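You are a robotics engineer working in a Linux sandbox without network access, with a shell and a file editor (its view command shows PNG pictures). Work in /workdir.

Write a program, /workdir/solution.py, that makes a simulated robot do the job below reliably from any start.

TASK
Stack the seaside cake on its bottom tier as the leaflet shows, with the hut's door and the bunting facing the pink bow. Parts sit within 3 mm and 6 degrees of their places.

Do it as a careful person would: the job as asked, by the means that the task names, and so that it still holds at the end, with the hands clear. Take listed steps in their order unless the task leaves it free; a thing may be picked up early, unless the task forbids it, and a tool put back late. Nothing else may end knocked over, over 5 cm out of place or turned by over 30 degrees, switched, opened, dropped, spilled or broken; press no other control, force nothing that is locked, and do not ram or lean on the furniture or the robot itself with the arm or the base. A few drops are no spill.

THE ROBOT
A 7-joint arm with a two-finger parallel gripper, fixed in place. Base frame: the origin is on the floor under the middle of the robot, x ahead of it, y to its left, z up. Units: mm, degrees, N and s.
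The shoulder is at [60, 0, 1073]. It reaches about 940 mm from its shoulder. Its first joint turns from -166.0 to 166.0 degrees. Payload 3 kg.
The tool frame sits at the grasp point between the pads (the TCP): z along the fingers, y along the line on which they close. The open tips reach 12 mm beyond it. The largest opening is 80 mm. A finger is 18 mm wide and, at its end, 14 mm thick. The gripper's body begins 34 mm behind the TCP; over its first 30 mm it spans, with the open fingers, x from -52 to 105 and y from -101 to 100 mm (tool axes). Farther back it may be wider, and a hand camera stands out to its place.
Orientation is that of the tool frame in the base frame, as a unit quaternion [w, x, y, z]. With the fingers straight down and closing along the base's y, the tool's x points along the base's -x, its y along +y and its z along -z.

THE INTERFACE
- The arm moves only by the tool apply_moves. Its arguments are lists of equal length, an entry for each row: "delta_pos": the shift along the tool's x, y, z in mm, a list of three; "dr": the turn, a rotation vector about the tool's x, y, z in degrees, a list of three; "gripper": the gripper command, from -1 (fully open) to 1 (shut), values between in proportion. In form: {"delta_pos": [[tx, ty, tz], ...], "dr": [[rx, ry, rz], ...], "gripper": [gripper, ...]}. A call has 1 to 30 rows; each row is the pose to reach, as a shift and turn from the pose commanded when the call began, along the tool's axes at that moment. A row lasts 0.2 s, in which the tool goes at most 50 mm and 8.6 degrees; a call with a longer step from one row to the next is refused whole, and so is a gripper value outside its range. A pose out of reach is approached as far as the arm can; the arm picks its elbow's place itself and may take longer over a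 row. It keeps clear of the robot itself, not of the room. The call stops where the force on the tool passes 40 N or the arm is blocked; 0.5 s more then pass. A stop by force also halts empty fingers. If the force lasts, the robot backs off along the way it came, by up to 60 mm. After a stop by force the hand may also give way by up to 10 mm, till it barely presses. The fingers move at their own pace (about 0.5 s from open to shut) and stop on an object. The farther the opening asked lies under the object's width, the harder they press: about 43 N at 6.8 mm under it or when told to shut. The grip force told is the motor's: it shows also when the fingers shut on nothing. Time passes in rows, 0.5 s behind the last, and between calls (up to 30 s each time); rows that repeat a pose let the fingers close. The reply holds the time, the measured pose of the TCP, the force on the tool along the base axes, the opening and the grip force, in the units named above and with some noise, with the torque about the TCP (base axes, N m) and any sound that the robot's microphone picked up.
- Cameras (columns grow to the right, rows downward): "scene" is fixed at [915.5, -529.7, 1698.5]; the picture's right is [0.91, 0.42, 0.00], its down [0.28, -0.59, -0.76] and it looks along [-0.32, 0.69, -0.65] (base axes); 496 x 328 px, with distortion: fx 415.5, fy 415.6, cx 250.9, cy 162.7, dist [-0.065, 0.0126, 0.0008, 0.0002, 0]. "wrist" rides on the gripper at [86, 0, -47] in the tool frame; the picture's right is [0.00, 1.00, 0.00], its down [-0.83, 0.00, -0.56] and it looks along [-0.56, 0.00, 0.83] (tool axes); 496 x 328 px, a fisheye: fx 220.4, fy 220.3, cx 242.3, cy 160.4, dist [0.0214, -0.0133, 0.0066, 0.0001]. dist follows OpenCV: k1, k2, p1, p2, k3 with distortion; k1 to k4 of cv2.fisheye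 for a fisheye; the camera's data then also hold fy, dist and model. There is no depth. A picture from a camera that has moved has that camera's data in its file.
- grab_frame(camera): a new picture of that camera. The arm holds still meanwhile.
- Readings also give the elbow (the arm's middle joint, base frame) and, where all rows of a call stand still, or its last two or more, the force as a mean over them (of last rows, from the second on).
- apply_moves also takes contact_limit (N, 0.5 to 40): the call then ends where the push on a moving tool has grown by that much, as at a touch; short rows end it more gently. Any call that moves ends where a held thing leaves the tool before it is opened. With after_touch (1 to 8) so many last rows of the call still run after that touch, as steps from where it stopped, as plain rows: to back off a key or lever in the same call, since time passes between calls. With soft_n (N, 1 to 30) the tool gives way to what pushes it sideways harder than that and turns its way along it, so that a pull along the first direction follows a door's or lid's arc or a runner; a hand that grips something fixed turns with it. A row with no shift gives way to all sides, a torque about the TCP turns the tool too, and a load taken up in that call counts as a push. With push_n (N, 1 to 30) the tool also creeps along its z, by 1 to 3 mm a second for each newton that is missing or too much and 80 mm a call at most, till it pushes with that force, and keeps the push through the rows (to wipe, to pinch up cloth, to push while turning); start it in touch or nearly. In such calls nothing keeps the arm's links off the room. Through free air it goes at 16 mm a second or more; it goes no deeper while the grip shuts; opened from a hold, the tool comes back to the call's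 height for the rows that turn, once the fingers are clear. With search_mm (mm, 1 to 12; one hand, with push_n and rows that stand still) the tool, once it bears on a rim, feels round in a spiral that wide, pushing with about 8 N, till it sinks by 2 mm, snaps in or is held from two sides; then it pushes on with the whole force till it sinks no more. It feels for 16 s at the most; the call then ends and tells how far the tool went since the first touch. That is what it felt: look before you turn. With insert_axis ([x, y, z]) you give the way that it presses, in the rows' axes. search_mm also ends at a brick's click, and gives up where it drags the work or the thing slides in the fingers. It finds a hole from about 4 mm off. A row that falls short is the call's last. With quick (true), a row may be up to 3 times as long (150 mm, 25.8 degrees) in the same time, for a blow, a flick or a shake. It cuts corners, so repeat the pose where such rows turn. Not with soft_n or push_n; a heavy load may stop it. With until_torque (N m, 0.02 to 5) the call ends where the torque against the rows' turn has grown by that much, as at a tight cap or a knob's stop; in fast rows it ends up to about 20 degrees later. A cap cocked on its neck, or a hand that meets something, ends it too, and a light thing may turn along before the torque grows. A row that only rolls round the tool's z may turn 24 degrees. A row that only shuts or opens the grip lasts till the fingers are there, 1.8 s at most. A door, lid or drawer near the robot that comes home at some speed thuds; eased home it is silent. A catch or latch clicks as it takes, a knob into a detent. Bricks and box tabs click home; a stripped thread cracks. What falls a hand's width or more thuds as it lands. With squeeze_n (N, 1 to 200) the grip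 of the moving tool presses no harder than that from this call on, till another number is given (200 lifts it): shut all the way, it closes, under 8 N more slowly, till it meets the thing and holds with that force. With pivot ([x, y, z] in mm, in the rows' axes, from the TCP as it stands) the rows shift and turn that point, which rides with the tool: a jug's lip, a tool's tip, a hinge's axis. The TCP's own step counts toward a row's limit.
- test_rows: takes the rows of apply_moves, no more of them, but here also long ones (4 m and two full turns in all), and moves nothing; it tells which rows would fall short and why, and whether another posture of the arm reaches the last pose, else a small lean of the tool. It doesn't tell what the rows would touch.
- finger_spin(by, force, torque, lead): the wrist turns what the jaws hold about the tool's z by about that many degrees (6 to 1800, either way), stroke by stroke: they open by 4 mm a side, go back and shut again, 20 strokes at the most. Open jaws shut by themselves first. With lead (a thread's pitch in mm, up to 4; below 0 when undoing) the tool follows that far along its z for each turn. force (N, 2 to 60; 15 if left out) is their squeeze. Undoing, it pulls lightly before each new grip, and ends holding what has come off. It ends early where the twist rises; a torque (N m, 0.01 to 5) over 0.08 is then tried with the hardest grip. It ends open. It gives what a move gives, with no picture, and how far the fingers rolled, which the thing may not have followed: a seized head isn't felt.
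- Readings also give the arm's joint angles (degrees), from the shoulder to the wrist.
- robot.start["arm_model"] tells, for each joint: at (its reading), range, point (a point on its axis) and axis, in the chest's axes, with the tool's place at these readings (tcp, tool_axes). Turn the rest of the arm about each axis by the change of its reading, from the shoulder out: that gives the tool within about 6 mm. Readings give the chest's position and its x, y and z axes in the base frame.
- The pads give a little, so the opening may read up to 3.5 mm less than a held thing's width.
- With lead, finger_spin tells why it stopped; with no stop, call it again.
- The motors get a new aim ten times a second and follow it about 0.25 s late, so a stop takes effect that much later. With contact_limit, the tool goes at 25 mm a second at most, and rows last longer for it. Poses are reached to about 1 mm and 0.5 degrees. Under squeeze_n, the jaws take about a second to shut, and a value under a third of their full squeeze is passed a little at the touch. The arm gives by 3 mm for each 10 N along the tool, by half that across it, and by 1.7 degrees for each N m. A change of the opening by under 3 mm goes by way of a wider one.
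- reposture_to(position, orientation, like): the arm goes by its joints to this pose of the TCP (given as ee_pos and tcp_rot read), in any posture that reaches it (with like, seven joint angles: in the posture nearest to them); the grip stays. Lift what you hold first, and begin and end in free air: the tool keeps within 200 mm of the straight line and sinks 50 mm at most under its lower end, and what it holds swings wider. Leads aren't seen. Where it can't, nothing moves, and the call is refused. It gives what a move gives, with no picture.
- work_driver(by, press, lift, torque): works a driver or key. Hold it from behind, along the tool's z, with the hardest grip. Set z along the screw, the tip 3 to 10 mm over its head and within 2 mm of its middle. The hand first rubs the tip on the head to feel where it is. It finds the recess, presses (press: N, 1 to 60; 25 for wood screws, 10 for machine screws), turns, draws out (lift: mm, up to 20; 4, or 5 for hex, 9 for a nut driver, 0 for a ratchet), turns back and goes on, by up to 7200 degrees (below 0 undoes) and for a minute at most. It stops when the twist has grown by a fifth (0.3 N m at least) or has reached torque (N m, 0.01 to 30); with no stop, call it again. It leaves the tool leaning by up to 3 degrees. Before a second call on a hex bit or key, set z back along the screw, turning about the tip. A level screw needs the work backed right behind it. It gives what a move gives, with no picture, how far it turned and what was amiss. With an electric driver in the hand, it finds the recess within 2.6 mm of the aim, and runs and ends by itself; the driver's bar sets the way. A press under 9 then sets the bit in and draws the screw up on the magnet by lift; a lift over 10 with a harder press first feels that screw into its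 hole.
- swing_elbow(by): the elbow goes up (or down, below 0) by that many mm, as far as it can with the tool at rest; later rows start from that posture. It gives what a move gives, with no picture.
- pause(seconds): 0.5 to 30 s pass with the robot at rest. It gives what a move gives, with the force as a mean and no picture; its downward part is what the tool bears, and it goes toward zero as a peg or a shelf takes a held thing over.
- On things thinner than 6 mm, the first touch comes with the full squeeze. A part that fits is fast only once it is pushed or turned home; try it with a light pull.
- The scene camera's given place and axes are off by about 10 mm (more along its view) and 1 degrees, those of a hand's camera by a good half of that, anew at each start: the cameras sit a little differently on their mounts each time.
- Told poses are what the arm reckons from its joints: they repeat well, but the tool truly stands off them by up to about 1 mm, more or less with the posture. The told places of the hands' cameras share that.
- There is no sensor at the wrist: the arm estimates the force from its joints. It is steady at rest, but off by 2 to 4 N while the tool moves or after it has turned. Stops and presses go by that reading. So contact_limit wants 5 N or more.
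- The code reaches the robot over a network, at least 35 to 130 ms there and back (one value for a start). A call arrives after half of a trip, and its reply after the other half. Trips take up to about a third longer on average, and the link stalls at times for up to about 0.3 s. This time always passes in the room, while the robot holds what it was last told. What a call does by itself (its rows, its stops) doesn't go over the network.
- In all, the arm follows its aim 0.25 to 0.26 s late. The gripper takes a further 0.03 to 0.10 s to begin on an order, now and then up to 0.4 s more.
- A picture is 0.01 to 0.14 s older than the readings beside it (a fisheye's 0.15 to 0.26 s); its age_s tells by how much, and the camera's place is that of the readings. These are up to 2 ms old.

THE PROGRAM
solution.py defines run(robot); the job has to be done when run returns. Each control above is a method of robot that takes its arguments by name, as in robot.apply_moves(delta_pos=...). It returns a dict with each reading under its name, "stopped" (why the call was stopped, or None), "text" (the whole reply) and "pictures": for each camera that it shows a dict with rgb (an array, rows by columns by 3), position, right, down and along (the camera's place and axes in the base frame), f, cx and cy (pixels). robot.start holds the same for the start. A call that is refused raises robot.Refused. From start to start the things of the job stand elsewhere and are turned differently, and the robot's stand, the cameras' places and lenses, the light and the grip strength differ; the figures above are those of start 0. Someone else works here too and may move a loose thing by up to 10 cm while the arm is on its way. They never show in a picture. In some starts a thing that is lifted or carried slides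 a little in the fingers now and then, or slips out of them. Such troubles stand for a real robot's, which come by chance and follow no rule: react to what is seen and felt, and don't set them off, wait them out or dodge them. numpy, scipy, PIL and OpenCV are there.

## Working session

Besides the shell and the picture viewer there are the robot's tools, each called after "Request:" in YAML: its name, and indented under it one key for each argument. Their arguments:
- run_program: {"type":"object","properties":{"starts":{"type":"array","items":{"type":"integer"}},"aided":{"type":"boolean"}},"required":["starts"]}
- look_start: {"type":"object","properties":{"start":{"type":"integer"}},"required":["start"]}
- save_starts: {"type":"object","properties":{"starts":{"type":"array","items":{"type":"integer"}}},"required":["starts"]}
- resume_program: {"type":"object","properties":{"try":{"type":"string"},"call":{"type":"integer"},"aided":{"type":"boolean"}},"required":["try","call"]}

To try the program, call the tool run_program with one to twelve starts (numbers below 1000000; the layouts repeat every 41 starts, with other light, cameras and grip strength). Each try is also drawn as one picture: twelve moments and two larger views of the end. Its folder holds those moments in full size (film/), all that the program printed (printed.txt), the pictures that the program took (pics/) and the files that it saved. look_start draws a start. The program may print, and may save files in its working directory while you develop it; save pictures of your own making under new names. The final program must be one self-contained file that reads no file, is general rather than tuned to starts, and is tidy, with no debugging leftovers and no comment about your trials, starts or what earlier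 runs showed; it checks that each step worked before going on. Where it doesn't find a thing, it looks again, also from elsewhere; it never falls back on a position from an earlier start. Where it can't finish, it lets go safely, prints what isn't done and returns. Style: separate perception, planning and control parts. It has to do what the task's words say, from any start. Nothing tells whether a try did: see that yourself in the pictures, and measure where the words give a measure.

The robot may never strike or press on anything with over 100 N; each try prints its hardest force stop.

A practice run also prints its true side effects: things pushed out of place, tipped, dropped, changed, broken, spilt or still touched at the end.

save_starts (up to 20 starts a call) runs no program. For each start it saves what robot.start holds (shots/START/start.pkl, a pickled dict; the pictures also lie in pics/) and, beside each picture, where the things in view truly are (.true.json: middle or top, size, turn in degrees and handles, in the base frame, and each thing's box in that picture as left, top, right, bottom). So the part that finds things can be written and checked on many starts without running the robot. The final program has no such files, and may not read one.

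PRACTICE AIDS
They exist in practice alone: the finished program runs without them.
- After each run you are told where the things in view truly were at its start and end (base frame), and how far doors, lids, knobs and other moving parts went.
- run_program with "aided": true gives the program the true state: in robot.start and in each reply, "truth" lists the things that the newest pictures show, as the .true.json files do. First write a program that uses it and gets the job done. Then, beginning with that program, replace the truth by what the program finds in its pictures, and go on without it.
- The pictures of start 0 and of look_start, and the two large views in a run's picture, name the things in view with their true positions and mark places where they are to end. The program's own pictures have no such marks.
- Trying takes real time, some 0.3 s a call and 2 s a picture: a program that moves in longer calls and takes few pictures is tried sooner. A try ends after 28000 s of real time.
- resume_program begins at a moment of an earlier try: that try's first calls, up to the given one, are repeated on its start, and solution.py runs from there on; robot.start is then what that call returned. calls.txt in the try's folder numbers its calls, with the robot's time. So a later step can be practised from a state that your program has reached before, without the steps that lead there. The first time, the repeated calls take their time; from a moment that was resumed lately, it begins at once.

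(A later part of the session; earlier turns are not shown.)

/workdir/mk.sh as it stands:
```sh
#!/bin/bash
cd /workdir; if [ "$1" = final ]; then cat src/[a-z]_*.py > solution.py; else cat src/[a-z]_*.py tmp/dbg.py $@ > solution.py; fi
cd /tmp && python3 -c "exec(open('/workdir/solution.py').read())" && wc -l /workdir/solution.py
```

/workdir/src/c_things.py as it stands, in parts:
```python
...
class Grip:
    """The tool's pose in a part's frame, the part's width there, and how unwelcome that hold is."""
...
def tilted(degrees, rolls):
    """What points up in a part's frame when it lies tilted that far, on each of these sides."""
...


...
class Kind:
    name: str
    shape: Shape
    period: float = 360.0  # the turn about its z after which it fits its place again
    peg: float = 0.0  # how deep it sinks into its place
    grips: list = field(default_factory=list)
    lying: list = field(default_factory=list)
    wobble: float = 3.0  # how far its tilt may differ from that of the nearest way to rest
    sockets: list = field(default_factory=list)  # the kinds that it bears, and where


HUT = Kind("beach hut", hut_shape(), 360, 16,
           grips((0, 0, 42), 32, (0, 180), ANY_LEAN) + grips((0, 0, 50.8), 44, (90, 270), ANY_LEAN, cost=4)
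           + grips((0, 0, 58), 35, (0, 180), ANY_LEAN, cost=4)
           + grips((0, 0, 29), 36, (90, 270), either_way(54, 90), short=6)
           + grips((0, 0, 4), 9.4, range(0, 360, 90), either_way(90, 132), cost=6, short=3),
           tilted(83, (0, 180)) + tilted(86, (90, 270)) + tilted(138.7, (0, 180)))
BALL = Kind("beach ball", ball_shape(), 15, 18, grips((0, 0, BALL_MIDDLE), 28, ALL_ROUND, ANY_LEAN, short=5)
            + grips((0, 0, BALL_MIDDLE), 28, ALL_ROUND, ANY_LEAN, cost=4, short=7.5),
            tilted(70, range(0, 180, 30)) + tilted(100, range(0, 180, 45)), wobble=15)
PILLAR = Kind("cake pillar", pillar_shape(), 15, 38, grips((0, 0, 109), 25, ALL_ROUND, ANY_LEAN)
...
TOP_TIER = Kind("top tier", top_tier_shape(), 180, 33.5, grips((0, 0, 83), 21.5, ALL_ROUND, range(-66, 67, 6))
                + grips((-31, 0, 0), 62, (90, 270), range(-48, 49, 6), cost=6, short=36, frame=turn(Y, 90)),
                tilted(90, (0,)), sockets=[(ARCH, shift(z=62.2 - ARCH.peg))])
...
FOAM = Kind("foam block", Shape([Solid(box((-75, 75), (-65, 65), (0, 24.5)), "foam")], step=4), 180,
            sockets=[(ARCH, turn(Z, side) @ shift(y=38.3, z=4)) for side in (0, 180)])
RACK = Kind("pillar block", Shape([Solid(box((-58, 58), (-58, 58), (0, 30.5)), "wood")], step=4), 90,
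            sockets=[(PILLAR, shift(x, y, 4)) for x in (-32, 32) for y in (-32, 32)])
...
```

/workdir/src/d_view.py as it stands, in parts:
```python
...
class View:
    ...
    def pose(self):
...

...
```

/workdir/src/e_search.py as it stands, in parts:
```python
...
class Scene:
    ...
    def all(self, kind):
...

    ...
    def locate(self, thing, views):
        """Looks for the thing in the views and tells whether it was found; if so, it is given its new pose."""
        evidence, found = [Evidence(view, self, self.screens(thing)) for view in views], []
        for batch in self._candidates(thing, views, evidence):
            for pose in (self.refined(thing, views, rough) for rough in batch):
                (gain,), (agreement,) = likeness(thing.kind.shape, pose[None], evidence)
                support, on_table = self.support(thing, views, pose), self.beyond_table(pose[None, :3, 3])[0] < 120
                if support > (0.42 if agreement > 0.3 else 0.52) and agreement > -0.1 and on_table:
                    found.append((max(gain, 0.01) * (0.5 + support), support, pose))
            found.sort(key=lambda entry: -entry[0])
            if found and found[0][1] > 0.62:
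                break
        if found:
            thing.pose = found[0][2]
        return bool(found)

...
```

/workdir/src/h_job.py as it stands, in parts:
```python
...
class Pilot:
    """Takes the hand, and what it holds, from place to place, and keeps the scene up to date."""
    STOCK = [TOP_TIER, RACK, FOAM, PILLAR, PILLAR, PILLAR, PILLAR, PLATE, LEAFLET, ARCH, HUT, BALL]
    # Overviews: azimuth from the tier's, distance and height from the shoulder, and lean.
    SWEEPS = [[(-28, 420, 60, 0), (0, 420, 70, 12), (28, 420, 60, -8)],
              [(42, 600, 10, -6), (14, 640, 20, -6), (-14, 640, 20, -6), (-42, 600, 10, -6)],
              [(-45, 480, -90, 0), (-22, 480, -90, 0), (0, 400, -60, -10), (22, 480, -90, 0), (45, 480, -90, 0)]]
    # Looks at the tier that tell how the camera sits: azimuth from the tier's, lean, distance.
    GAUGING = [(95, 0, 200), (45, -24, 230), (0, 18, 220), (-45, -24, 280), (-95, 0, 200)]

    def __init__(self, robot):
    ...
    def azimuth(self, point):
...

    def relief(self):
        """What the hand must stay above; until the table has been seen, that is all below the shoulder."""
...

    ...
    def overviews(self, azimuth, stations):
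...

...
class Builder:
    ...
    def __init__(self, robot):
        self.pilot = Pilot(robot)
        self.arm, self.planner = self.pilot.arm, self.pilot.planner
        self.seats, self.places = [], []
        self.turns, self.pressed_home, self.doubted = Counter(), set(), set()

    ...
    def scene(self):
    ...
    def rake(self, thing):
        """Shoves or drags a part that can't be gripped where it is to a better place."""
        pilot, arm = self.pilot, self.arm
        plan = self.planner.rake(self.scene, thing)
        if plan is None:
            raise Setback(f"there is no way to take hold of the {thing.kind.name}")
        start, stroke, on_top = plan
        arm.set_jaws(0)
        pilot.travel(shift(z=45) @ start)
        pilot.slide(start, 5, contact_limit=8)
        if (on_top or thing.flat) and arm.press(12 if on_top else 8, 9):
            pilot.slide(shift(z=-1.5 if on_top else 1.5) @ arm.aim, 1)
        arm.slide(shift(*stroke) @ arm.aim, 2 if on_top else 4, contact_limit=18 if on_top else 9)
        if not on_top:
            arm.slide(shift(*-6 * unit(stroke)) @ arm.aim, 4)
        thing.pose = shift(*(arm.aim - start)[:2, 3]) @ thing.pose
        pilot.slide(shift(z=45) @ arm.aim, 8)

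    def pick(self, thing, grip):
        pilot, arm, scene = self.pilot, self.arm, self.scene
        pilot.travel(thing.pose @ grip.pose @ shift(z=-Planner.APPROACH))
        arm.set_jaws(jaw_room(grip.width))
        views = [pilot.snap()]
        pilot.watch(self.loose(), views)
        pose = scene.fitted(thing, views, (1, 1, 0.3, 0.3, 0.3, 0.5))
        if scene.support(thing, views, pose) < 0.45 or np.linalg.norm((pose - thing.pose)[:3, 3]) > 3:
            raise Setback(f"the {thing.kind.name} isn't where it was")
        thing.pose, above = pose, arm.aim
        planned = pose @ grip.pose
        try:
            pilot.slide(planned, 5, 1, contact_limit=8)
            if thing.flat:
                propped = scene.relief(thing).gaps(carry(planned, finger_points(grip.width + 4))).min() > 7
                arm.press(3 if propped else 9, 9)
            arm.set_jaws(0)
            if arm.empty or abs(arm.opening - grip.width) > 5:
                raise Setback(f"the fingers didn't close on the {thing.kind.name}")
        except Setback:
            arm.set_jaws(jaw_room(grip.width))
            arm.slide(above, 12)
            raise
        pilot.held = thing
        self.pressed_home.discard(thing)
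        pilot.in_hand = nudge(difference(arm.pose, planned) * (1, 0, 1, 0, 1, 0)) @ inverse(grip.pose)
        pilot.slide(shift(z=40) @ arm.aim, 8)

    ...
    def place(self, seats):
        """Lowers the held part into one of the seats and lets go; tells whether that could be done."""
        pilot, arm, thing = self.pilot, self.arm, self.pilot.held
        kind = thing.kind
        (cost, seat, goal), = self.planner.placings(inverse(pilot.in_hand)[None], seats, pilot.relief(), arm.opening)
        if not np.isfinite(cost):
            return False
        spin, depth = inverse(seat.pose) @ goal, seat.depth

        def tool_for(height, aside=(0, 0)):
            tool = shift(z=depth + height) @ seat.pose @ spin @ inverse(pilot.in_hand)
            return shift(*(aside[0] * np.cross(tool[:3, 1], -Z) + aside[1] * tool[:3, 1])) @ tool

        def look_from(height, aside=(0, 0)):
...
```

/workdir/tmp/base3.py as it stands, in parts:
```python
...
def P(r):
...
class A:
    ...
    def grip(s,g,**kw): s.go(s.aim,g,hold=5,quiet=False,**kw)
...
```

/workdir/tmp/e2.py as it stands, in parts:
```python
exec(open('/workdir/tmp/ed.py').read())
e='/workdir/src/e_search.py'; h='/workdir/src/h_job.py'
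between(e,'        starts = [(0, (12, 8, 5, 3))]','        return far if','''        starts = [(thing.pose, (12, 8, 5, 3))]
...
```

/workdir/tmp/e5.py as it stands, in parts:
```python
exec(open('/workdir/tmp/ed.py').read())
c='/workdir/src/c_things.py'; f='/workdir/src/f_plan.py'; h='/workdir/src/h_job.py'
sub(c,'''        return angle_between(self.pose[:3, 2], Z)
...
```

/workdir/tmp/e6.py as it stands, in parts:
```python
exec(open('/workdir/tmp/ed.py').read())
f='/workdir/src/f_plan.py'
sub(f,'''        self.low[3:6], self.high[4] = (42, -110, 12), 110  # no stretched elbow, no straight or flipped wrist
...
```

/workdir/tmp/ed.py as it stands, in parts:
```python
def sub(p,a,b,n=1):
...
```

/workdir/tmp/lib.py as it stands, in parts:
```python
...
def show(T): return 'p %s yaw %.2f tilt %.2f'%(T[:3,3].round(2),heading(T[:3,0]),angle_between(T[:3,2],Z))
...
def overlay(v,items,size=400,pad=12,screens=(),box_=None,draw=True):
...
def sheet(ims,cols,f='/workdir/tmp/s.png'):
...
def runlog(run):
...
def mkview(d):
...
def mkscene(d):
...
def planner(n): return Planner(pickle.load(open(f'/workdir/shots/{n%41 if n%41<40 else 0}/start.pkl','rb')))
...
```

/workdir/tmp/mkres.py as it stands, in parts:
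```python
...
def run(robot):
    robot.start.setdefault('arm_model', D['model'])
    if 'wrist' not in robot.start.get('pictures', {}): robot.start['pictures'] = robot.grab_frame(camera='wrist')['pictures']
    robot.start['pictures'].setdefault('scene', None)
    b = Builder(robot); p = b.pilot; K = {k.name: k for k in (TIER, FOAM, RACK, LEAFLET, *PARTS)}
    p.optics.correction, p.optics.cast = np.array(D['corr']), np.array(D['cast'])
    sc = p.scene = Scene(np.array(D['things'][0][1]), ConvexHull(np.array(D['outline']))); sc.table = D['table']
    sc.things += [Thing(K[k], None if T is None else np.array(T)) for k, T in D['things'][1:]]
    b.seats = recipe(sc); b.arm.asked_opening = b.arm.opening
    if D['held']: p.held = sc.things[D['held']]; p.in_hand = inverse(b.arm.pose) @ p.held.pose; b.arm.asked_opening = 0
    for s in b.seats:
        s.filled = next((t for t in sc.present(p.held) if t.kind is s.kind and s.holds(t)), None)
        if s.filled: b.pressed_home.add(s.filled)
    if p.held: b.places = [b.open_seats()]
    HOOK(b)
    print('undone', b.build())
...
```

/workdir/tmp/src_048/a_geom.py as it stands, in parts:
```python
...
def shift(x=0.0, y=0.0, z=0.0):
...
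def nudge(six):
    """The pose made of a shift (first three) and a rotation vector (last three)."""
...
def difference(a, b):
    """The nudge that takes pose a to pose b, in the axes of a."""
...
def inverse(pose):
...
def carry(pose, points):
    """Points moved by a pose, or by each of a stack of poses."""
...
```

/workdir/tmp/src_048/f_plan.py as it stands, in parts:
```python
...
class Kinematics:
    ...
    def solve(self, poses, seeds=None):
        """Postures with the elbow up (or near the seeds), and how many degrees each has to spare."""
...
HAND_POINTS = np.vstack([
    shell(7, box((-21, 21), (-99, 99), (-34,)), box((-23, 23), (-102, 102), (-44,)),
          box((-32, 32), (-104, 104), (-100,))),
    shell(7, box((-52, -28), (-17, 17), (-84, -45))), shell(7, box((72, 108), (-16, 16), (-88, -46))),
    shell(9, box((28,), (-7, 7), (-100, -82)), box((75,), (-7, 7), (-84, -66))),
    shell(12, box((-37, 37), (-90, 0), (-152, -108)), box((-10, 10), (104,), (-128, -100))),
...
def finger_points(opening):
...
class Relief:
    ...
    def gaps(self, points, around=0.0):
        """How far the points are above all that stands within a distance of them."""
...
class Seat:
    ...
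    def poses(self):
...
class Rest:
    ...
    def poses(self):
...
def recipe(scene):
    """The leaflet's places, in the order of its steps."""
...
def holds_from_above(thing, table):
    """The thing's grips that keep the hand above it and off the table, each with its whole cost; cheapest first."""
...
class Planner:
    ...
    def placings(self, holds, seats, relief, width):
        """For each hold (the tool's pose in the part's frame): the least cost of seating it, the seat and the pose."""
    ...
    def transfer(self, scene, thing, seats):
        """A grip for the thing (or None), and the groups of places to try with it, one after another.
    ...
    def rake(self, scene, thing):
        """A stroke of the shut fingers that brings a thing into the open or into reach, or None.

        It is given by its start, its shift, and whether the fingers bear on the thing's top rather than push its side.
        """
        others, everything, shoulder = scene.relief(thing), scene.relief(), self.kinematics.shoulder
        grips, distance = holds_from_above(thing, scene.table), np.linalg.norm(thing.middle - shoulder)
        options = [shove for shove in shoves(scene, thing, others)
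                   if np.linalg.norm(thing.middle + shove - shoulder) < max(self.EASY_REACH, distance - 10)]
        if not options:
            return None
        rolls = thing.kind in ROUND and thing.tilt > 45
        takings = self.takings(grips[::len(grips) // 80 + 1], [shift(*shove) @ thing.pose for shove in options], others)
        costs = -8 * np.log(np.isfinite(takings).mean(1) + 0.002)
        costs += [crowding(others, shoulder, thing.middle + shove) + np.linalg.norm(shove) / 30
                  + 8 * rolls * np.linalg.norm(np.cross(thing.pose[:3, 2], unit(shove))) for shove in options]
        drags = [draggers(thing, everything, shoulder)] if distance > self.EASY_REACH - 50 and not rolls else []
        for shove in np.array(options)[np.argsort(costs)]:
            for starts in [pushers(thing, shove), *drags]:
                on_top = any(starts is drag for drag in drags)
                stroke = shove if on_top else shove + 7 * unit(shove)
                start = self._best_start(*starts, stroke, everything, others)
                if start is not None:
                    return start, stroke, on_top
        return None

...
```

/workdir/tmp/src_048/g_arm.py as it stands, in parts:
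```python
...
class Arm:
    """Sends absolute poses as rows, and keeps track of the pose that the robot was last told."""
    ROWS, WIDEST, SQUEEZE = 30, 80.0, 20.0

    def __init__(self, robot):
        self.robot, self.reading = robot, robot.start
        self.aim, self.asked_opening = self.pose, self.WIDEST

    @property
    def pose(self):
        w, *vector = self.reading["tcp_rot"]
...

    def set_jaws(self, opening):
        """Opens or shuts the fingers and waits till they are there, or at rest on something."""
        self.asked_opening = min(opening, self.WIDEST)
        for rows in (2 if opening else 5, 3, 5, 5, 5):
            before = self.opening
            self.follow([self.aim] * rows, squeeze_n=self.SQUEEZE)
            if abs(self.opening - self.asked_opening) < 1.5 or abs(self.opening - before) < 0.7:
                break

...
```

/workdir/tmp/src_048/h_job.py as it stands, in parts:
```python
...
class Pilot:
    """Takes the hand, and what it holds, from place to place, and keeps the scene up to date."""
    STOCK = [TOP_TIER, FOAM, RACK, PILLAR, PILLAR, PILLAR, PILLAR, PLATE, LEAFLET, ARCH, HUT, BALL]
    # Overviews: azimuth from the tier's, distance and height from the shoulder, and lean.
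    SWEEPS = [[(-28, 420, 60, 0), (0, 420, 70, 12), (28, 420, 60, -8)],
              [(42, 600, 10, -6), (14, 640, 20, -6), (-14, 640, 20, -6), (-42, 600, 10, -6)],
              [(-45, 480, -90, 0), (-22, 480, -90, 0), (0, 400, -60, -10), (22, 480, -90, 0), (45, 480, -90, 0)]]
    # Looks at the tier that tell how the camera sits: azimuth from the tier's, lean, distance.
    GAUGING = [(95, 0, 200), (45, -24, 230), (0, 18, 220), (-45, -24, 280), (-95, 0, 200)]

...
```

```bash
cd /workdir && grep -c "place True False" runs/0[345]*/trace.txt | grep -v ":0"; python3 tmp/mkres.py 050_start390 15 && cat > tmp/x1.py <<'E'

SQ = 20
def HOOK(b):
    Arm.SQUEEZE = SQ
    old = Arm.follow
    def follow(self, poses, **k):
        r = old(self, poses, **k); l = self.reading
        print('%.1f' % l['t'], len(poses), l['ee_pos'], 'w', l['gripper_width'], 'f', l['gripper_force'], l.get('heard'), (l['stopped'] or '')[:50]) if b.pilot.held or self.asked_opening < 30 else None
        return r
    Arm.follow = follow
    b.ROUNDS = 1; b.stand_down = lambda: b.pilot.overviews(b.pilot.azimuth(b.scene.tier.middle), [(-30, 380, 110, 0)])
E
./mk.sh tmp/res.py tmp/x1.py
```

```text
runs/034_start300/trace.txt:30
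runs/034_start310/trace.txt:1
runs/034_start311/trace.txt:1
runs/035_start301/trace.txt:5
runs/036_start324/trace.txt:1
runs/039_start342/trace.txt:1
runs/050_start390/trace.txt:1
79 140.3 s grab_frame
2139 /workdir/solution.py
```

Request:
resume_program:
  try: "050_start390"
  call: 79
  aided: true

```text
start 390: the program ran to its end; ended at 182 s after 23 calls; force stops 0; side effects: none; picture: runs/051_start390/film.png
truly, at the start (base frame, mm): bottom tier middle [470.0, 373.0, 780.0], turned 158.0 degrees; cake pillar middle [202.0, 453.0, 801.0], turned -45.0 degrees; cake pillar middle [247.0, 407.0, 801.0], turned -45.0 degrees; cake pillar middle [247.0, 498.0, 801.0], turned -45.0 degrees; cake pillar middle [293.0, 453.0, 801.0], turned -45.0 degrees; separator plate middle [343.0, 598.0, 763.0], turned 140.0 degrees; top tier middle [774.0, 114.0, 796.0], turned 135.0 degrees; beach hut middle [650.0, 241.0, 775.0], turned 179.0 degrees; beach ball middle [731.0, -19.0, 750.0], turned 31.0 degrees; bunting arch middle [623.0, 149.0, 799.0], turned -45.0 degrees
truly, at the end (base frame, mm): bottom tier middle [471.0, 372.0, 780.0], turned 158.0 degrees; cake pillar middle [202.0, 453.0, 801.0], turned -45.0 degrees; cake pillar middle [247.0, 407.0, 801.0], turned -45.0 degrees; cake pillar middle [247.0, 498.0, 801.0], turned -45.0 degrees; cake pillar middle [293.0, 453.0, 801.0], turned -45.0 degrees; separator plate middle [343.0, 598.0, 763.0], turned 140.0 degrees; top tier middle [774.0, 114.0, 796.0], turned 135.0 degrees; beach hut middle [470.0, 372.0, 839.0], turned 158.0 degrees; beach ball middle [871.0, -66.0, 753.0], turned 7.0 degrees; bunting arch middle [623.0, 149.0, 799.0], turned -45.0 degrees
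169.6 5 [726.5, -11.5, 759.1] w 26.4 f 20.5 None 
170.8 3 [726.5, -11.5, 759.1] w 26.4 f 20.7 None 
172.6 6 [726.5, -11.5, 798.3] w 26.4 f 21.3 None 
176.7 26 [702.5, 80.1, 907.4] w 0.0 f 14.7 None stopped in row 8: the held thing left the tool; th
Setback: the beach ball slipped out of the fingers.
180.0 11 [430.5, 81.5, 1182.1] w 0.0 f 15.1 None 
181.8 1 [431.0, 80.5, 1182.8] w 0.0 f 15.0 None 
undone ['beach ball', 'cake pillar', 'cake pillar', 'cake pillar', 'cake pillar', 'separator plate', 'top tier', 'bunting arch']
```

```bash
cd /workdir && sed -i 's/^SQ = 20/SQ = 6/' tmp/x1.py && ./mk.sh tmp/res.py tmp/x1.py
```

```text
2139 /workdir/solution.py
```

Request:
resume_program:
  try: "050_start390"
  call: 79
  aided: true

```text
start 390: the program ran to its end; ended at 195 s after 31 calls; force stops 0; side effects: sc ball is still touched; picture: runs/052_start390/film.png
truly, at the start (base frame, mm): bottom tier middle [470.0, 373.0, 780.0], turned 158.0 degrees; cake pillar middle [202.0, 453.0, 801.0], turned -45.0 degrees; cake pillar middle [247.0, 407.0, 801.0], turned -45.0 degrees; cake pillar middle [247.0, 498.0, 801.0], turned -45.0 degrees; cake pillar middle [293.0, 453.0, 801.0], turned -45.0 degrees; separator plate middle [343.0, 598.0, 763.0], turned 140.0 degrees; top tier middle [774.0, 114.0, 796.0], turned 135.0 degrees; beach hut middle [650.0, 241.0, 775.0], turned 179.0 degrees; beach ball middle [731.0, -19.0, 750.0], turned 31.0 degrees; bunting arch middle [623.0, 149.0, 799.0], turned -45.0 degrees
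truly, at the end (base frame, mm): bottom tier middle [471.0, 372.0, 780.0], turned 158.0 degrees; cake pillar middle [202.0, 453.0, 801.0], turned -45.0 degrees; cake pillar middle [247.0, 407.0, 801.0], turned -45.0 degrees; cake pillar middle [247.0, 498.0, 801.0], turned -45.0 degrees; cake pillar middle [293.0, 453.0, 801.0], turned -45.0 degrees; separator plate middle [343.0, 598.0, 763.0], turned 140.0 degrees; top tier middle [774.0, 114.0, 796.0], turned 135.0 degrees; beach hut middle [470.0, 372.0, 839.0], turned 158.0 degrees; beach ball middle [439.0, 82.0, 1172.0], turned 100.0 degrees; bunting arch middle [623.0, 149.0, 799.0], turned -45.0 degrees
170.8 5 [727.0, -11.0, 759.3] w 26.9 f 7.1 None 
172.0 3 [727.0, -11.0, 759.3] w 26.9 f 7.5 None 
173.6 5 [726.6, -10.7, 798.2] w 26.9 f 6.6 None 
181.3 26 [406.5, 404.5, 882.3] w 26.9 f 7.6 None 
183.6 1 [406.7, 404.6, 882.0] w 26.5 f 6.1 None 
184.4 1 [406.7, 404.6, 882.0] w 26.5 f 6.4 None 
186.1 3 [407.2, 404.9, 863.9] w 26.5 f 6.3 None 
186.9 1 [407.3, 404.7, 864.1] w 26.5 f 5.8 None 
188.7 4 [407.1, 404.6, 883.8] w 26.5 f 6.1 None 
Setback: the beach ball has shifted in the fingers.
192.6 14 [431.1, 80.5, 1182.7] w 26.6 f 6.3 None 
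194.8 1 [431.4, 80.5, 1183.1] w 26.5 f 6.2 None 
undone ['beach ball', 'cake pillar', 'cake pillar', 'cake pillar', 'cake pillar', 'separator plate', 'top tier', 'bunting arch']
```

```bash
cd /workdir && cut -c1-200 runs/052_start390/trace.txt; cut -c1-200 runs/051_start390/trace.txt;  cat > tmp/q11.py <<'E'
exec(open('/workdir/tmp/lib.py').read())
L=runlog('052_start390'); ims=[]
for d in L[:3]:
    v=mkview(d); sc=mkscene(d); th=sc.all(BALL)[0]
    ims.append(overlay(v,[(BALL.shape,th.pose)],box_=(170,130,330,290)))
sheet(ims,3)
E
python3 tmp/q11.py
```

```text
 150.1 locate beach ball [0, 1] True p[741.6 -37.1 743.8] y-60.7 t70.9 0.82 ERR [-0.1  0.2  1.2] y-2 t70 1.7s
 150.1 transfer beach ball (np.float64(9.6), 28, 'lean 6/65', 'seat') 5.3s
 173.6 picked beach ball v 2 w 26.9
 184.4 sight 3 hand [ 0.4  0.1  1.3 -5.4  0.1  2.1] 0.79 base [-0.2  0.5  0.   0.1] 0.92 w 26.5 ERR [-0.7  0.4  1.1] y0 t1
 186.9 sight 4 hand [-0.6  0.   0.  -0.6  0.3 -0.3] 0.78 base [-0.1 -0.1  0.   0. ] 0.93 w 26.5 ERR [-0.6 -0.3  0.7] y0 t1
 188.7 SETBACK the beach ball has shifted in the fingers v 4
 150.1 locate beach ball [0, 1] True p[741.6 -37.  744. ] y-60.3 t70.8 0.82 ERR [-0.1  0.2  1.4] y-1 t70 1.6s
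 150.1 transfer beach ball (np.float64(9.6), 28, 'lean 6/65', 'seat') 5.1s
 172.6 picked beach ball v 2 w 26.4
 176.7    follow stopped in row 8: the held thing left the tool; the commanded pose is  {} [702.5, 80.1, 907.4] w 0.0
 176.7 SETBACK the beach ball slipped out of the fingers v 2
```

View /workdir/tmp/s.png

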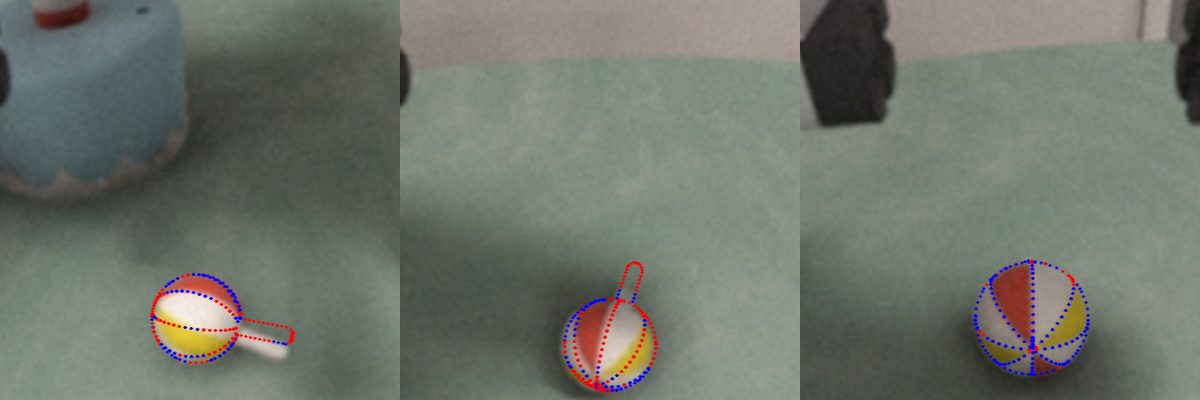

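```bash
cd /workdir && sed -i 's/^SQ = 6/SQ = 10/' tmp/x1.py && ./mk.sh tmp/res.py tmp/x1.py
```

```text
2139 /workdir/solution.py
```

Request:
resume_program:
  try: "050_start390"
  call: 79
  aided: true

```text
start 390: the program ran to its end; ended at 209 s after 44 calls; force stops 0; side effects: none; picture: runs/053_start390/film.png
truly, at the start (base frame, mm): bottom tier middle [470.0, 373.0, 780.0], turned 158.0 degrees; cake pillar middle [202.0, 453.0, 801.0], turned -45.0 degrees; cake pillar middle [247.0, 407.0, 801.0], turned -45.0 degrees; cake pillar middle [247.0, 498.0, 801.0], turned -45.0 degrees; cake pillar middle [293.0, 453.0, 801.0], turned -45.0 degrees; separator plate middle [343.0, 598.0, 763.0], turned 140.0 degrees; top tier middle [774.0, 114.0, 796.0], turned 135.0 degrees; beach hut middle [650.0, 241.0, 775.0], turned 179.0 degrees; beach ball middle [731.0, -19.0, 750.0], turned 31.0 degrees; bunting arch middle [623.0, 149.0, 799.0], turned -45.0 degrees
truly, at the end (base frame, mm): bottom tier middle [471.0, 373.0, 780.0], turned 158.0 degrees; cake pillar middle [202.0, 453.0, 801.0], turned -45.0 degrees; cake pillar middle [247.0, 407.0, 801.0], turned -45.0 degrees; cake pillar middle [247.0, 498.0, 801.0], turned -45.0 degrees; cake pillar middle [293.0, 453.0, 801.0], turned -45.0 degrees; separator plate middle [343.0, 598.0, 763.0], turned 140.0 degrees; top tier middle [774.0, 114.0, 796.0], turned 135.0 degrees; beach hut middle [470.0, 372.0, 839.0], turned 158.0 degrees; beach ball middle [407.0, 399.0, 824.0], turned 173.0 degrees; bunting arch middle [623.0, 149.0, 799.0], turned -45.0 degrees
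168.8 5 [726.6, -11.1, 758.7] w 26.6 f 8.9 None 
170.0 3 [726.6, -11.0, 758.7] w 26.6 f 8.7 None 
171.8 6 [726.8, -11.0, 798.5] w 26.6 f 9.4 None 
179.2 26 [406.4, 403.0, 882.4] w 26.6 f 7.9 None 
181.4 1 [406.6, 402.9, 881.6] w 26.6 f 8.7 None 
182.2 1 [406.6, 402.9, 881.6] w 26.6 f 8.7 None 
183.9 3 [407.6, 402.5, 864.0] w 26.6 f 8.4 None 
184.7 1 [407.5, 402.5, 863.9] w 26.6 f 8.3 None 
186.0 1 [408.2, 402.5, 861.6] w 26.6 f 8.1 None 
187.2 3 [408.0, 402.3, 857.8] w 26.6 f 8.3 None 
188.4 3 [407.5, 402.2, 857.7] w 26.6 f 7.9 None 
189.6 3 [407.3, 403.4, 857.0] w 26.6 f 8.0 None 
190.8 3 [407.5, 402.0, 857.5] w 26.6 f 8.2 None 
192.1 3 [407.5, 403.2, 857.3] w 26.6 f 8.2 None 
193.2 3 [407.4, 402.5, 857.3] w 26.6 f 7.7 None 
196.6 13 [407.5, 402.7, 831.8] w 26.6 f 8.9 None 
197.4 1 [407.6, 402.4, 832.2] w 26.6 f 7.9 None 
198.6 2 [407.6, 402.4, 832.3] w 38.6 f 0.0 None 
undone ['cake pillar', 'cake pillar', 'cake pillar', 'cake pillar', 'separator plate', 'top tier', 'bunting arch']
```

Request:
resume_program:
  try: "050_start390"
  call: 79
  aided: true

```text
start 390: the program ran to its end; ended at 212 s after 45 calls; force stops 0; side effects: none; picture: runs/054_start390/film.png
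truly, at the start (base frame, mm): bottom tier middle [470.0, 373.0, 780.0], turned 158.0 degrees; cake pillar middle [202.0, 453.0, 801.0], turned -45.0 degrees; cake pillar middle [247.0, 407.0, 801.0], turned -45.0 degrees; cake pillar middle [247.0, 498.0, 801.0], turned -45.0 degrees; cake pillar middle [293.0, 453.0, 801.0], turned -45.0 degrees; separator plate middle [343.0, 598.0, 763.0], turned 140.0 degrees; top tier middle [774.0, 114.0, 796.0], turned 135.0 degrees; beach hut middle [650.0, 241.0, 775.0], turned 179.0 degrees; beach ball middle [731.0, -19.0, 750.0], turned 31.0 degrees; bunting arch middle [623.0, 149.0, 799.0], turned -45.0 degrees
truly, at the end (base frame, mm): bottom tier middle [470.0, 373.0, 780.0], turned 158.0 degrees; cake pillar middle [202.0, 453.0, 801.0], turned -45.0 degrees; cake pillar middle [247.0, 407.0, 801.0], turned -45.0 degrees; cake pillar middle [247.0, 498.0, 801.0], turned -45.0 degrees; cake pillar middle [293.0, 453.0, 801.0], turned -45.0 degrees; separator plate middle [343.0, 598.0, 763.0], turned 140.0 degrees; top tier middle [774.0, 114.0, 796.0], turned 135.0 degrees; beach hut middle [470.0, 372.0, 839.0], turned 158.0 degrees; beach ball middle [407.0, 399.0, 824.0], turned 173.0 degrees; bunting arch middle [623.0, 149.0, 799.0], turned -45.0 degrees
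171.1 5 [726.6, -10.9, 759.0] w 26.8 f 8.7 None 
172.3 3 [726.6, -10.9, 759.0] w 26.8 f 8.9 None 
174.1 6 [726.6, -12.1, 798.7] w 26.8 f 9.1 None 
181.5 26 [406.5, 403.1, 882.8] w 26.6 f 8.3 None 
183.8 1 [406.9, 404.0, 882.6] w 26.6 f 8.1 None 
184.6 1 [406.9, 404.0, 882.6] w 26.6 f 7.8 None 
186.2 3 [407.9, 403.8, 864.7] w 26.6 f 7.7 None 
187.0 1 [407.8, 403.6, 864.6] w 26.6 f 7.8 None 
188.2 1 [407.7, 403.7, 861.7] w 26.6 f 8.1 None 
189.4 3 [408.1, 403.6, 858.0] w 26.6 f 7.7 None 
190.7 3 [408.1, 403.6, 857.7] w 26.6 f 7.5 None 
191.9 3 [407.3, 404.7, 857.9] w 26.6 f 8.2 None 
193.1 3 [407.2, 404.1, 857.8] w 26.6 f 7.8 None 
194.3 3 [407.3, 404.1, 857.9] w 26.6 f 8.2 None 
195.5 3 [407.3, 404.1, 858.0] w 26.6 f 8.2 None 
196.7 3 [407.4, 404.1, 858.1] w 26.6 f 8.4 None 
199.9 13 [407.7, 404.7, 832.5] w 26.6 f 8.6 None 
200.7 1 [407.7, 404.3, 832.5] w 26.6 f 7.8 None 
201.9 2 [407.7, 404.3, 832.7] w 38.6 f 0.0 None 
undone ['cake pillar', 'cake pillar', 'cake pillar', 'cake pillar', 'separator plate', 'top tier', 'bunting arch']
```

```bash
cd /workdir && grep sight runs/053_start390/trace.txt runs/054_start390/trace.txt | cut -c1-150; grep -B3 -A2 "slipped" runs/050_start384/trace.txt | cut -c1-150;  python3 tmp/mkres.py 045_start360 15; ./mk.sh tmp/res.py tmp/x1.py
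```

```text
runs/053_start390/trace.txt: 182.2 sight 3 hand [-0.4  1.1  0.   0.3  0.4 -0.8] 0.84 base [ 0.1  0.4 -0.   0.1] 0.92 w 26.6 ERR [-1.  -0.1  0.4] y-0 t
runs/053_start390/trace.txt: 184.7 sight 4 hand [-0.1  0.1 -0.   2.2  0.2 -1.3] 0.80 base [-0.1  0.  -0.  -0. ] 0.93 w 26.6 ERR [-0.9  0.6  0.6] y-0 t
runs/054_start390/trace.txt: 184.6 sight 3 hand [ 0.2  1.3  1.1  1.8 -2.8 -2.3] 0.82 base [0.1 0.4 0.  0.1] 0.92 w 26.6 ERR [-1.   0.2  1.1] y-1 t3
runs/054_start390/trace.txt: 187.0 sight 4 hand [-0.5 -0.5  0.   0.2 -0.4 -0. ] 0.80 base [-0.3 -0.2  0.  -0. ] 0.94 w 26.6 ERR [-0.6  0.5  0.8] y0 t0
 132.7 transfer beach ball (np.float64(4.2), 28, 'lean 18/18', 'seat') 7.4s
 156.8 picked beach ball v 16 w 25.5
 162.0    follow stopped in row 22: the held thing left the tool; the commanded pose is {} [677.3, 425.0, 859.3] w 0.0
 162.0 SETBACK the beach ball slipped out of the fingers v 16
 173.2 locate beach ball [17, 18] True p[629.8 338.5 745.4] y119.5 t72.8 0.65 ERR [0.3 0.  2.1] y6 t70 4.5s
 185.9 locate beach ball [19, 20] True p[629.2 338.6 744.2] y120.6 t71.5 0.82 ERR [-0.7  0.2  1.3] y-7 t70 5.1s
78 143.8 s grab_frame
2139 /workdir/solution.py
```

Request:
resume_program:
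  try: "045_start360"
  call: 78
  aided: true

```text
start 360: the program ran to its end; ended at 198 s after 40 calls; force stops 0; side effects: none; picture: runs/055_start360/film.png
truly, at the start (base frame, mm): bottom tier middle [561.0, 362.0, 780.0], turned 67.0 degrees; cake pillar middle [308.0, 488.0, 801.0], turned -45.0 degrees; cake pillar middle [354.0, 443.0, 801.0], turned -45.0 degrees; cake pillar middle [354.0, 533.0, 801.0], turned -45.0 degrees; cake pillar middle [399.0, 488.0, 801.0], turned -45.0 degrees; separator plate middle [398.0, 681.0, 763.0], turned 162.0 degrees; top tier middle [812.0, 246.0, 796.0], turned -48.0 degrees; beach hut middle [771.0, 455.0, 775.0], turned -159.0 degrees; beach ball middle [700.0, 41.0, 762.0], turned 19.0 degrees; bunting arch middle [729.0, 185.0, 799.0], turned -45.0 degrees
truly, at the end (base frame, mm): bottom tier middle [561.0, 362.0, 780.0], turned 67.0 degrees; cake pillar middle [308.0, 488.0, 801.0], turned -45.0 degrees; cake pillar middle [354.0, 443.0, 801.0], turned -45.0 degrees; cake pillar middle [354.0, 533.0, 801.0], turned -45.0 degrees; cake pillar middle [399.0, 488.0, 801.0], turned -45.0 degrees; separator plate middle [398.0, 681.0, 763.0], turned 162.0 degrees; top tier middle [812.0, 246.0, 796.0], turned -48.0 degrees; beach hut middle [561.0, 363.0, 839.0], turned 67.0 degrees; beach ball middle [588.0, 425.0, 824.0], turned -8.0 degrees; bunting arch middle [729.0, 185.0, 799.0], turned -45.0 degrees
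169.7 5 [699.2, 42.4, 776.5] w 26.2 f 7.1 None 
170.9 3 [699.2, 42.4, 776.5] w 26.2 f 7.2 None 
172.5 5 [699.0, 42.3, 817.1] w 26.2 f 8.0 None 
176.4 13 [587.6, 426.3, 884.7] w 26.2 f 7.2 None 
177.9 1 [587.6, 426.2, 884.7] w 26.2 f 7.1 None 
178.7 1 [587.6, 426.2, 884.7] w 26.2 f 7.5 None 
180.4 3 [587.7, 426.5, 866.9] w 26.2 f 6.8 None 
181.2 1 [587.6, 426.5, 866.9] w 26.2 f 7.2 None 
182.2 1 [587.3, 426.6, 864.5] w 26.2 f 6.8 None 
183.4 3 [587.4, 426.5, 860.1] w 26.2 f 6.8 None 
186.6 13 [587.6, 426.4, 835.9] w 26.6 f 7.7 None 
187.3 1 [587.4, 426.6, 836.4] w 26.2 f 7.4 None 
188.3 2 [587.4, 426.2, 835.7] w 38.4 f 0.1 None 
undone ['cake pillar', 'cake pillar', 'cake pillar', 'cake pillar', 'separator plate', 'top tier', 'bunting arch']
```

```bash
cd /workdir && for r in 046_start360 047_start360; do echo $r; cut -c1-150 runs/$r/trace.txt | head -8; done; python3 tmp/mkres.py 050_start384 15; ./mk.sh tmp/res.py tmp/x1.py
```

```text
046_start360
047_start360
79 132.8 s grab_frame
2139 /workdir/solution.py
```

Request:
resume_program:
  try: "050_start384"
  call: 79
  aided: true

```text
start 384: the program crashed; ended at 176 s after 21 calls; force stops 0; side effects: none; picture: runs/056_start384/film.png
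truly, at the start (base frame, mm): bottom tier middle [514.0, 364.0, 780.0], turned -31.0 degrees; cake pillar middle [238.0, 488.0, 801.0], turned -45.0 degrees; cake pillar middle [283.0, 443.0, 801.0], turned -45.0 degrees; cake pillar middle [283.0, 533.0, 801.0], turned -45.0 degrees; cake pillar middle [328.0, 488.0, 801.0], turned -45.0 degrees; separator plate middle [405.0, 623.0, 763.0], turned -17.0 degrees; top tier middle [796.0, 232.0, 796.0], turned 152.0 degrees; beach hut middle [540.0, 136.0, 775.0], turned 138.0 degrees; beach ball middle [747.0, 501.0, 762.0], turned 109.0 degrees; bunting arch middle [658.0, 185.0, 799.0], turned -45.0 degrees
truly, at the end (base frame, mm): bottom tier middle [514.0, 364.0, 780.0], turned -31.0 degrees; cake pillar middle [238.0, 488.0, 801.0], turned -45.0 degrees; cake pillar middle [283.0, 443.0, 801.0], turned -45.0 degrees; cake pillar middle [283.0, 533.0, 801.0], turned -45.0 degrees; cake pillar middle [328.0, 488.0, 801.0], turned -45.0 degrees; separator plate middle [405.0, 623.0, 763.0], turned -17.0 degrees; top tier middle [796.0, 232.0, 796.0], turned 152.0 degrees; beach hut middle [514.0, 364.0, 839.0], turned -31.0 degrees; beach ball middle [672.0, 288.0, 750.0], turned -42.0 degrees; bunting arch middle [658.0, 185.0, 799.0], turned -45.0 degrees
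164.3 5 [745.3, 500.0, 776.9] w 25.8 f 8.8 None 
165.4 3 [745.3, 500.1, 776.9] w 25.8 f 8.6 None 
167.0 5 [744.7, 500.6, 816.2] w 25.8 f 8.2 None 
172.1 38 [679.3, 427.4, 859.8] w 7.5 f 0.1 thud stopped in row 21: the held thing left the tool; t
Setback: the arm didn't arrive: stopped in row 21: the held thing left the tool; the commanded pose is now the measured one.
176.0 15 [436.3, 59.0, 1184.5] w 0.0 f 0.0 None 
Traceback (most recent call last):
  File "solution.py", line 2127, in run
    print('undone', b.build())
                    ~~~~~~~^^
  File "solution.py", line 1844, in build
    self.stand_down()
    ~~~~~~~~~~~~~~~^^
  File "solution.py", line 2139, in <lambda>
    b.ROUNDS = 1; b.stand_down = lambda: b.pilot.overviews(b.pilot.azimuth(b.scene.tier.middle), [(-30, 380, 110, 0)])
                                         ~~~~~~~~~~~~~~~~~^^^^^^^^^^^^^^^^^^^^^^^^^^^^^^^^^^^^^^^^^^^^^^^^^^^^^^^^^^^^
  File "solution.py", line 1706, in overviews
    return self.visit([self.planner.overview(azimuth + aside, *rest, relief) for aside, *rest in stations])
           ~~~~~~~~~~^^^^^^^^^^^^^^^^^^^^^^^^^^^^^^^^^^^^^^^^^^^^^^^^^^^^^^^^^^^^^^^^^^^^^^^^^^^^^^^^^^^^^^
  File "solution.py", line 1700, in visit
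    self.travel(pose)
    ~~~~~~~~~~~^^^^^^
  File "solution.py", line 1679, in travel
    self.check_hold()
    ~~~~~~~~~~~~~~~^^
  File "solution.py", line 1662, in check_hold
    raise Setback(f"the {lost.kind.name} slipped out of the fingers")
<run_path>.Setback: the beach ball slipped out of the fingers
```

```bash
cd /workdir && sed -i 's/^SQ = 10/SQ = 20/' tmp/x1.py && ./mk.sh tmp/res.py tmp/x1.py
```

```text
2139 /workdir/solution.py
```

Request:
resume_program:
  try: "050_start384"
  call: 79
  aided: true

```text
start 384: the program ran to its end; ended at 194 s after 40 calls; force stops 0; side effects: none; picture: runs/057_start384/film.png
truly, at the start (base frame, mm): bottom tier middle [514.0, 364.0, 780.0], turned -31.0 degrees; cake pillar middle [238.0, 488.0, 801.0], turned -45.0 degrees; cake pillar middle [283.0, 443.0, 801.0], turned -45.0 degrees; cake pillar middle [283.0, 533.0, 801.0], turned -45.0 degrees; cake pillar middle [328.0, 488.0, 801.0], turned -45.0 degrees; separator plate middle [405.0, 623.0, 763.0], turned -17.0 degrees; top tier middle [796.0, 232.0, 796.0], turned 152.0 degrees; beach hut middle [540.0, 136.0, 775.0], turned 138.0 degrees; beach ball middle [747.0, 501.0, 762.0], turned 109.0 degrees; bunting arch middle [658.0, 185.0, 799.0], turned -45.0 degrees
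truly, at the end (base frame, mm): bottom tier middle [514.0, 364.0, 780.0], turned -31.0 degrees; cake pillar middle [238.0, 488.0, 801.0], turned -45.0 degrees; cake pillar middle [283.0, 443.0, 801.0], turned -45.0 degrees; cake pillar middle [283.0, 533.0, 801.0], turned -45.0 degrees; cake pillar middle [328.0, 488.0, 801.0], turned -45.0 degrees; separator plate middle [405.0, 623.0, 763.0], turned -17.0 degrees; top tier middle [796.0, 232.0, 796.0], turned 152.0 degrees; beach hut middle [514.0, 364.0, 839.0], turned -31.0 degrees; beach ball middle [573.0, 329.0, 824.0], turned 179.0 degrees; bunting arch middle [658.0, 185.0, 799.0], turned -45.0 degrees
159.4 5 [745.7, 500.4, 776.4] w 25.5 f 18.8 None 
160.6 3 [745.7, 500.4, 776.4] w 25.5 f 18.2 None 
162.8 6 [745.2, 500.8, 816.7] w 25.0 f 18.7 None 
172.1 39 [573.6, 327.1, 884.2] w 25.0 f 19.4 None 
174.6 1 [573.9, 327.5, 884.5] w 25.0 f 18.7 None 
175.4 1 [573.9, 327.5, 884.4] w 25.0 f 19.1 None 
177.1 2 [574.5, 327.5, 873.3] w 25.0 f 19.6 None 
177.8 1 [574.3, 327.4, 873.1] w 25.0 f 19.1 None 
178.8 1 [574.2, 327.3, 870.5] w 25.0 f 19.3 None 
179.9 3 [574.4, 327.4, 866.3] w 25.0 f 19.2 None 
183.3 14 [574.2, 327.3, 842.1] w 25.0 f 18.5 None 
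184.0 1 [574.6, 327.5, 842.6] w 25.0 f 19.4 None 
185.2 2 [574.4, 327.5, 841.9] w 37.0 f 0.1 None 
undone ['cake pillar', 'cake pillar', 'cake pillar', 'cake pillar', 'separator plate', 'top tier', 'bunting arch']
```

```bash
cd /workdir && ./mk.sh && diff -r tmp/src_048 src | grep -c '^[<>]'; cat > tmp/q12.py <<'E'
exec(open('/workdir/tmp/lib.py').read())
L=runlog('050_start391')
for n in (15,17):
    sc=mkscene(L[n]); th=sc.all(HUT)[0]; print(n,show(th.pose),th.pose[2,:3].round(2),len(holds_from_above(th,sc.table)),sc.table)
L=runlog('050_start390'); d=L[16]; sc=mkscene(d); th=sc.all(BALL)[0]; P=planner(390); seats=[s for s in recipe(sc) if s.kind is BALL]
g,places=P.transfer(sc,th,seats); rel=sc.relief(th); print(g.cost)
for off in ((0,0,0,0,0,0),(1,0,0,0,0,0),(-1,0,0,0,0,0),(0,0,1,0,0,0),(0,0,-1,0,0,0),(0,0,0,0,.5,0),(0,0,0,0,-.5,0),(0,0,0,0,2,0),(0,0,0,0,-2,0)):
    print(off,P.placings((g.pose@nudge(np.array(off,float)))[None],seats,rel,26.3)[0][0])
tools=np.array([shift(z=1)@p@g.pose for p in seats[0].poses()]); j,sp=P.kinematics.solve(tools)
for t,jj,s in zip(tools,j,sp):
    if s>-10: print('spare %.1f'%s,jj.round(),'hand gap %.1f'%rel.gaps(carry(t,HAND_POINTS),4).min(),'finger gap %.1f'%rel.gaps(carry(t,finger_points(38)),4).min())
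E
OMP_NUM_THREADS=1 python3 tmp/q12.py; echo; grep -h -m1 "locate foam block" runs/03[0459]*/trace.txt runs/04[158]*/trace.txt | awk '{print $(NF-1)}' | sort | head -8 | tr '\n' ' '; echo; grep -h -m1 "locate pillar block" runs/03[0459]*/trace.txt runs/04[158]*/trace.txt | awk '{print $(NF-1)}' | sort | sed -n '1,8p;$p' | tr '\n' ' '; grep -h -m1 "locate pillar block" runs/03[0459]*/trace.txt runs/04[158]*/trace.txt | grep -c False
python3 - <<'E'
import glob,collections
c=collections.Counter()
for f in glob.glob('/workdir/runs/0[345]*/trace.txt'):
    name=None;n=0
    for l in open(f):
        if ' picked ' in l: name=' '.join(l.split()[2:4]); n=0
        if ' press ' in l: n+=1
        if ' released ' in l and name: c[name,n]+=1
print(sorted(c.items()))
E
```

```text
2109 /workdir/solution.py
18
15 p [526.77  37.99 761.76] yaw 75.35 tilt 82.62 [0.56 0.82 0.13] 0 740.9116766773752
17 p [628.77 -67.73 755.67] yaw 72.48 tilt 86.32 [0.   1.   0.06] 43 740.9116766773752
9.540777604222658
(0, 0, 0, 0, 0, 0) -16.51477998828723
(1, 0, 0, 0, 0, 0) -16.547331405174035
(-1, 0, 0, 0, 0, 0) inf
(0, 0, 1, 0, 0, 0) inf
(0, 0, -1, 0, 0, 0) -16.459444917834706
(0, 0, 0, 0, 0.5, 0) inf
(0, 0, 0, 0, -0.5, 0) -16.62312076360076
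(0, 0, 0, 0, 2, 0) inf
(0, 0, 0, 0, -2, 0) -16.78870384352479
spare 29.6 [ 66.  29.   0. 127. -80.  66. -27.] hand gap -22.2 finger gap 2.7
spare 12.2 [ 64.  25.   0. 134. -98.  60. -24.] hand gap -16.2 finger gap 2.7
spare -7.7 [  61.   22.    0.  139. -118.   54.  -19.] hand gap -14.0 finger gap 2.7
spare 3.3 [ 35.  24.   0. 136. 107.  57.  22.] hand gap -44.0 finger gap -30.3
spare 21.9 [ 33.  27.   0. 130.  88.  63.  26.] hand gap -44.2 finger gap -30.5
spare 37.9 [ 31.  31.   0. 122.  72.  71.  28.] hand gap -67.4 finger gap -28.0
spare 51.3 [ 31.  36.   0. 113.  59.  79.  29.] hand gap -67.4 finger gap -17.6
spare 47.6 [ 32.  41.   0. 102.  47.  88.  29.] hand gap -67.5 finger gap 2.7
spare 42.0 [34. 47.  0. 91. 37. 98. 26.] hand gap -67.6 finger gap -17.7
spare 36.5 [ 37.  53.   0.  80.  28. 107.  22.] hand gap -67.5 finger gap -27.2
spare 28.6 [ 41.  57.   0.  71.  18. 114.  16.] hand gap -44.1 finger gap -31.3
spare 21.7 [ 46.  61.   0.  64.   8. 120.   7.] hand gap -44.2 finger gap -30.0
spare 20.2 [ 50.  62.   0.  62.  -3. 121.  -3.] hand gap -31.3 finger gap -26.7
spare 24.9 [ 55.  59.   0.  67. -13. 117. -12.] hand gap -11.9 finger gap -7.4
spare 33.7 [ 59.  55.   0.  76. -23. 110. -19.] hand gap 4.2 finger gap 2.7
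spare 39.4 [ 62.  50.   0.  86. -33. 102. -25.] hand gap -25.2 finger gap 2.7
spare 45.0 [ 65.  44.   0.  97. -42.  93. -28.] hand gap -18.0 finger gap 2.7
spare 50.5 [ 67.  39.   0. 108. -53.  83. -29.] hand gap -12.2 finger gap 2.7
spare 44.4 [ 67.  33.   0. 118. -66.  74. -29.] hand gap -20.6 finger gap 2.7

0.44 0.64 0.64 0.66 0.66 0.66 0.67 0.67 
0.56 0.61 0.61 0.63 0.64 0.64 0.64 0.65 0.83 0
[(('beach ball', 1), 116), (('beach hut', 1), 116), (('beach hut', 2), 1), (('bunting arch', 1), 94), (('bunting arch', 2), 5), (('bunting arch', 3), 1), (('bunting arch', 4), 1), (('bunting arch', 16), 1), (('cake pillar', 1), 447), (('separator plate', 3), 32), (('separator plate', 4), 80), (('top tier', 1), 108), (('top tier', 4), 1)]
```

```bash
cd /workdir && grep -h -A1 "left the tool" runs/*/trace.txt | grep -E "follow stopped" | awk '{print $NF}' | sort | uniq -c; grep -A3 "left the tool" runs/048_start373/trace.txt | cut -c1-180; python3 - <<'E'
exec(open('tmp/ed.py').read())
sub('src/h_job.py','STOCK = [TOP_TIER, RACK, FOAM,','STOCK = [TOP_TIER, FOAM, RACK,')
sub('src/e_search.py','''                if support > (0.42 if agreement > 0.3 else 0.52) and agreement > -0.1 and on_table:
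''','''                vouched = agreement > 0.3 and thing.kind is not FOAM  # wood in glare has the foam's colour
                if support > (0.42 if vouched else 0.52) and agreement > -0.1 and on_table:
''')
sub('src/f_plan.py','''costs = -8 * np.log(np.isfinite(takings).mean(1) + 0.002)''','''costs = -8 * np.log(np.isfinite(takings).sum(1) + 0.1)''')
sub('src/c_things.py','''    sockets: list = field(default_factory=list)  # the kinds that it bears, and where
''','''    squeeze: float = 20.0  # how hard it is held, in N
    sockets: list = field(default_factory=list)  # the kinds that it bears, and where
''')
sub('src/c_things.py','''tilted(100, range(0, 180, 45)), wobble=15)''','''tilted(100, range(0, 180, 45)), wobble=15, squeeze=10)''')
sub('src/g_arm.py','''    ROWS, WIDEST, SQUEEZE = 30, 80.0, 20.0''','''    ROWS, WIDEST = 30, 80.0''')
sub('src/g_arm.py','''    def set_jaws(self, opening):''','''    def set_jaws(self, opening, squeeze=20.0):''')
sub('src/g_arm.py','''squeeze_n=self.SQUEEZE''','''squeeze_n=squeeze''')
sub('src/h_job.py','''            arm.set_jaws(0)
            if arm.empty''','''            arm.set_jaws(0, thing.kind.squeeze)
            if arm.empty''')
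sub('src/h_job.py','''        self.seats, self.places = [], []
''','''        self.seats, self.places, self.grip = [], [], None
''')
sub('src/h_job.py','''        pilot.held = thing
        self.pressed_home.discard(thing)''','''        pilot.held, self.grip = thing, grip
        self.pressed_home.discard(thing)''')
sub('src/h_job.py','''        kind = thing.kind
        (cost, seat, goal), = self.planner.placings(inverse(pilot.in_hand)[None], seats, pilot.relief(), arm.opening)
''','''        kind, hold, width = thing.kind, inverse(pilot.in_hand), arm.opening
        if np.abs(difference(hold, self.grip.pose)).max() < 2:  # a tight plan isn't given up for a trifle
            hold, width = self.grip.pose, self.grip.width
        (cost, seat, goal), = self.planner.placings(hold[None], seats, pilot.relief(), width)
''')
sub('tmp/q8.py','TOP_TIER, RACK, FOAM','TOP_TIER, FOAM, RACK')
sub('tmp/mkres.py',"b.arm.asked_opening = 0","b.arm.asked_opening = 0; b.grip = Grip(inverse(p.in_hand), b.arm.opening, 0)")
E
./mk.sh; OMP_NUM_THREADS=1 python3 tmp/q8.py 048_start386 "[1,2,3]" 16
```

```text
     25 0.0
      1 0.3
      1 0.4
      1 14.7
      1 40.0
      1 42.4
      1 47.6
      1 54.6
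      1 7.5
 213.3    follow stopped in row 9: the held thing left the tool; the commanded pose is  {} [210.8, 604.6, 857.9] w 14.7
 213.3 SETBACK the arm didn't arrive: stopped in row 9: the held thing left the tool; the commanded pose is now the measured one v 20
 217.6 SETBACK the beach hut slipped out of the fingers v 20
 232.2 locate beach hut [21, 22, 23] True p[141.4 471.6 757.1] y55.3 t88.2 0.77 ERR [ 0.4 -0.4  1.3] y0 t87 3.1s
 247.4 locate beach hut [24, 25] True p[140.3 472.1 756.4] y55.0 t87.1 0.76 ERR [-0.5  0.3  1.2] y-0 t87 6.5s
2113 /workdir/solution.py
top tier True 0.90 3.5 4s
foam block False False False 1s
pillar block True 0.80 3.0 1s
cake pillar True 0.63 2.8 1s
cake pillar True 0.62 2.3 7s
cake pillar True 0.60 2.8 6s
cake pillar True 0.59 3.1 6s
separator plate True 0.76 4.9 4s
leaflet True 0.55 5.5 1s
bunting arch True 0.65 3.6 2s
beach hut True 0.74 2.6 2s
beach ball True 0.73 2.2 2s
```

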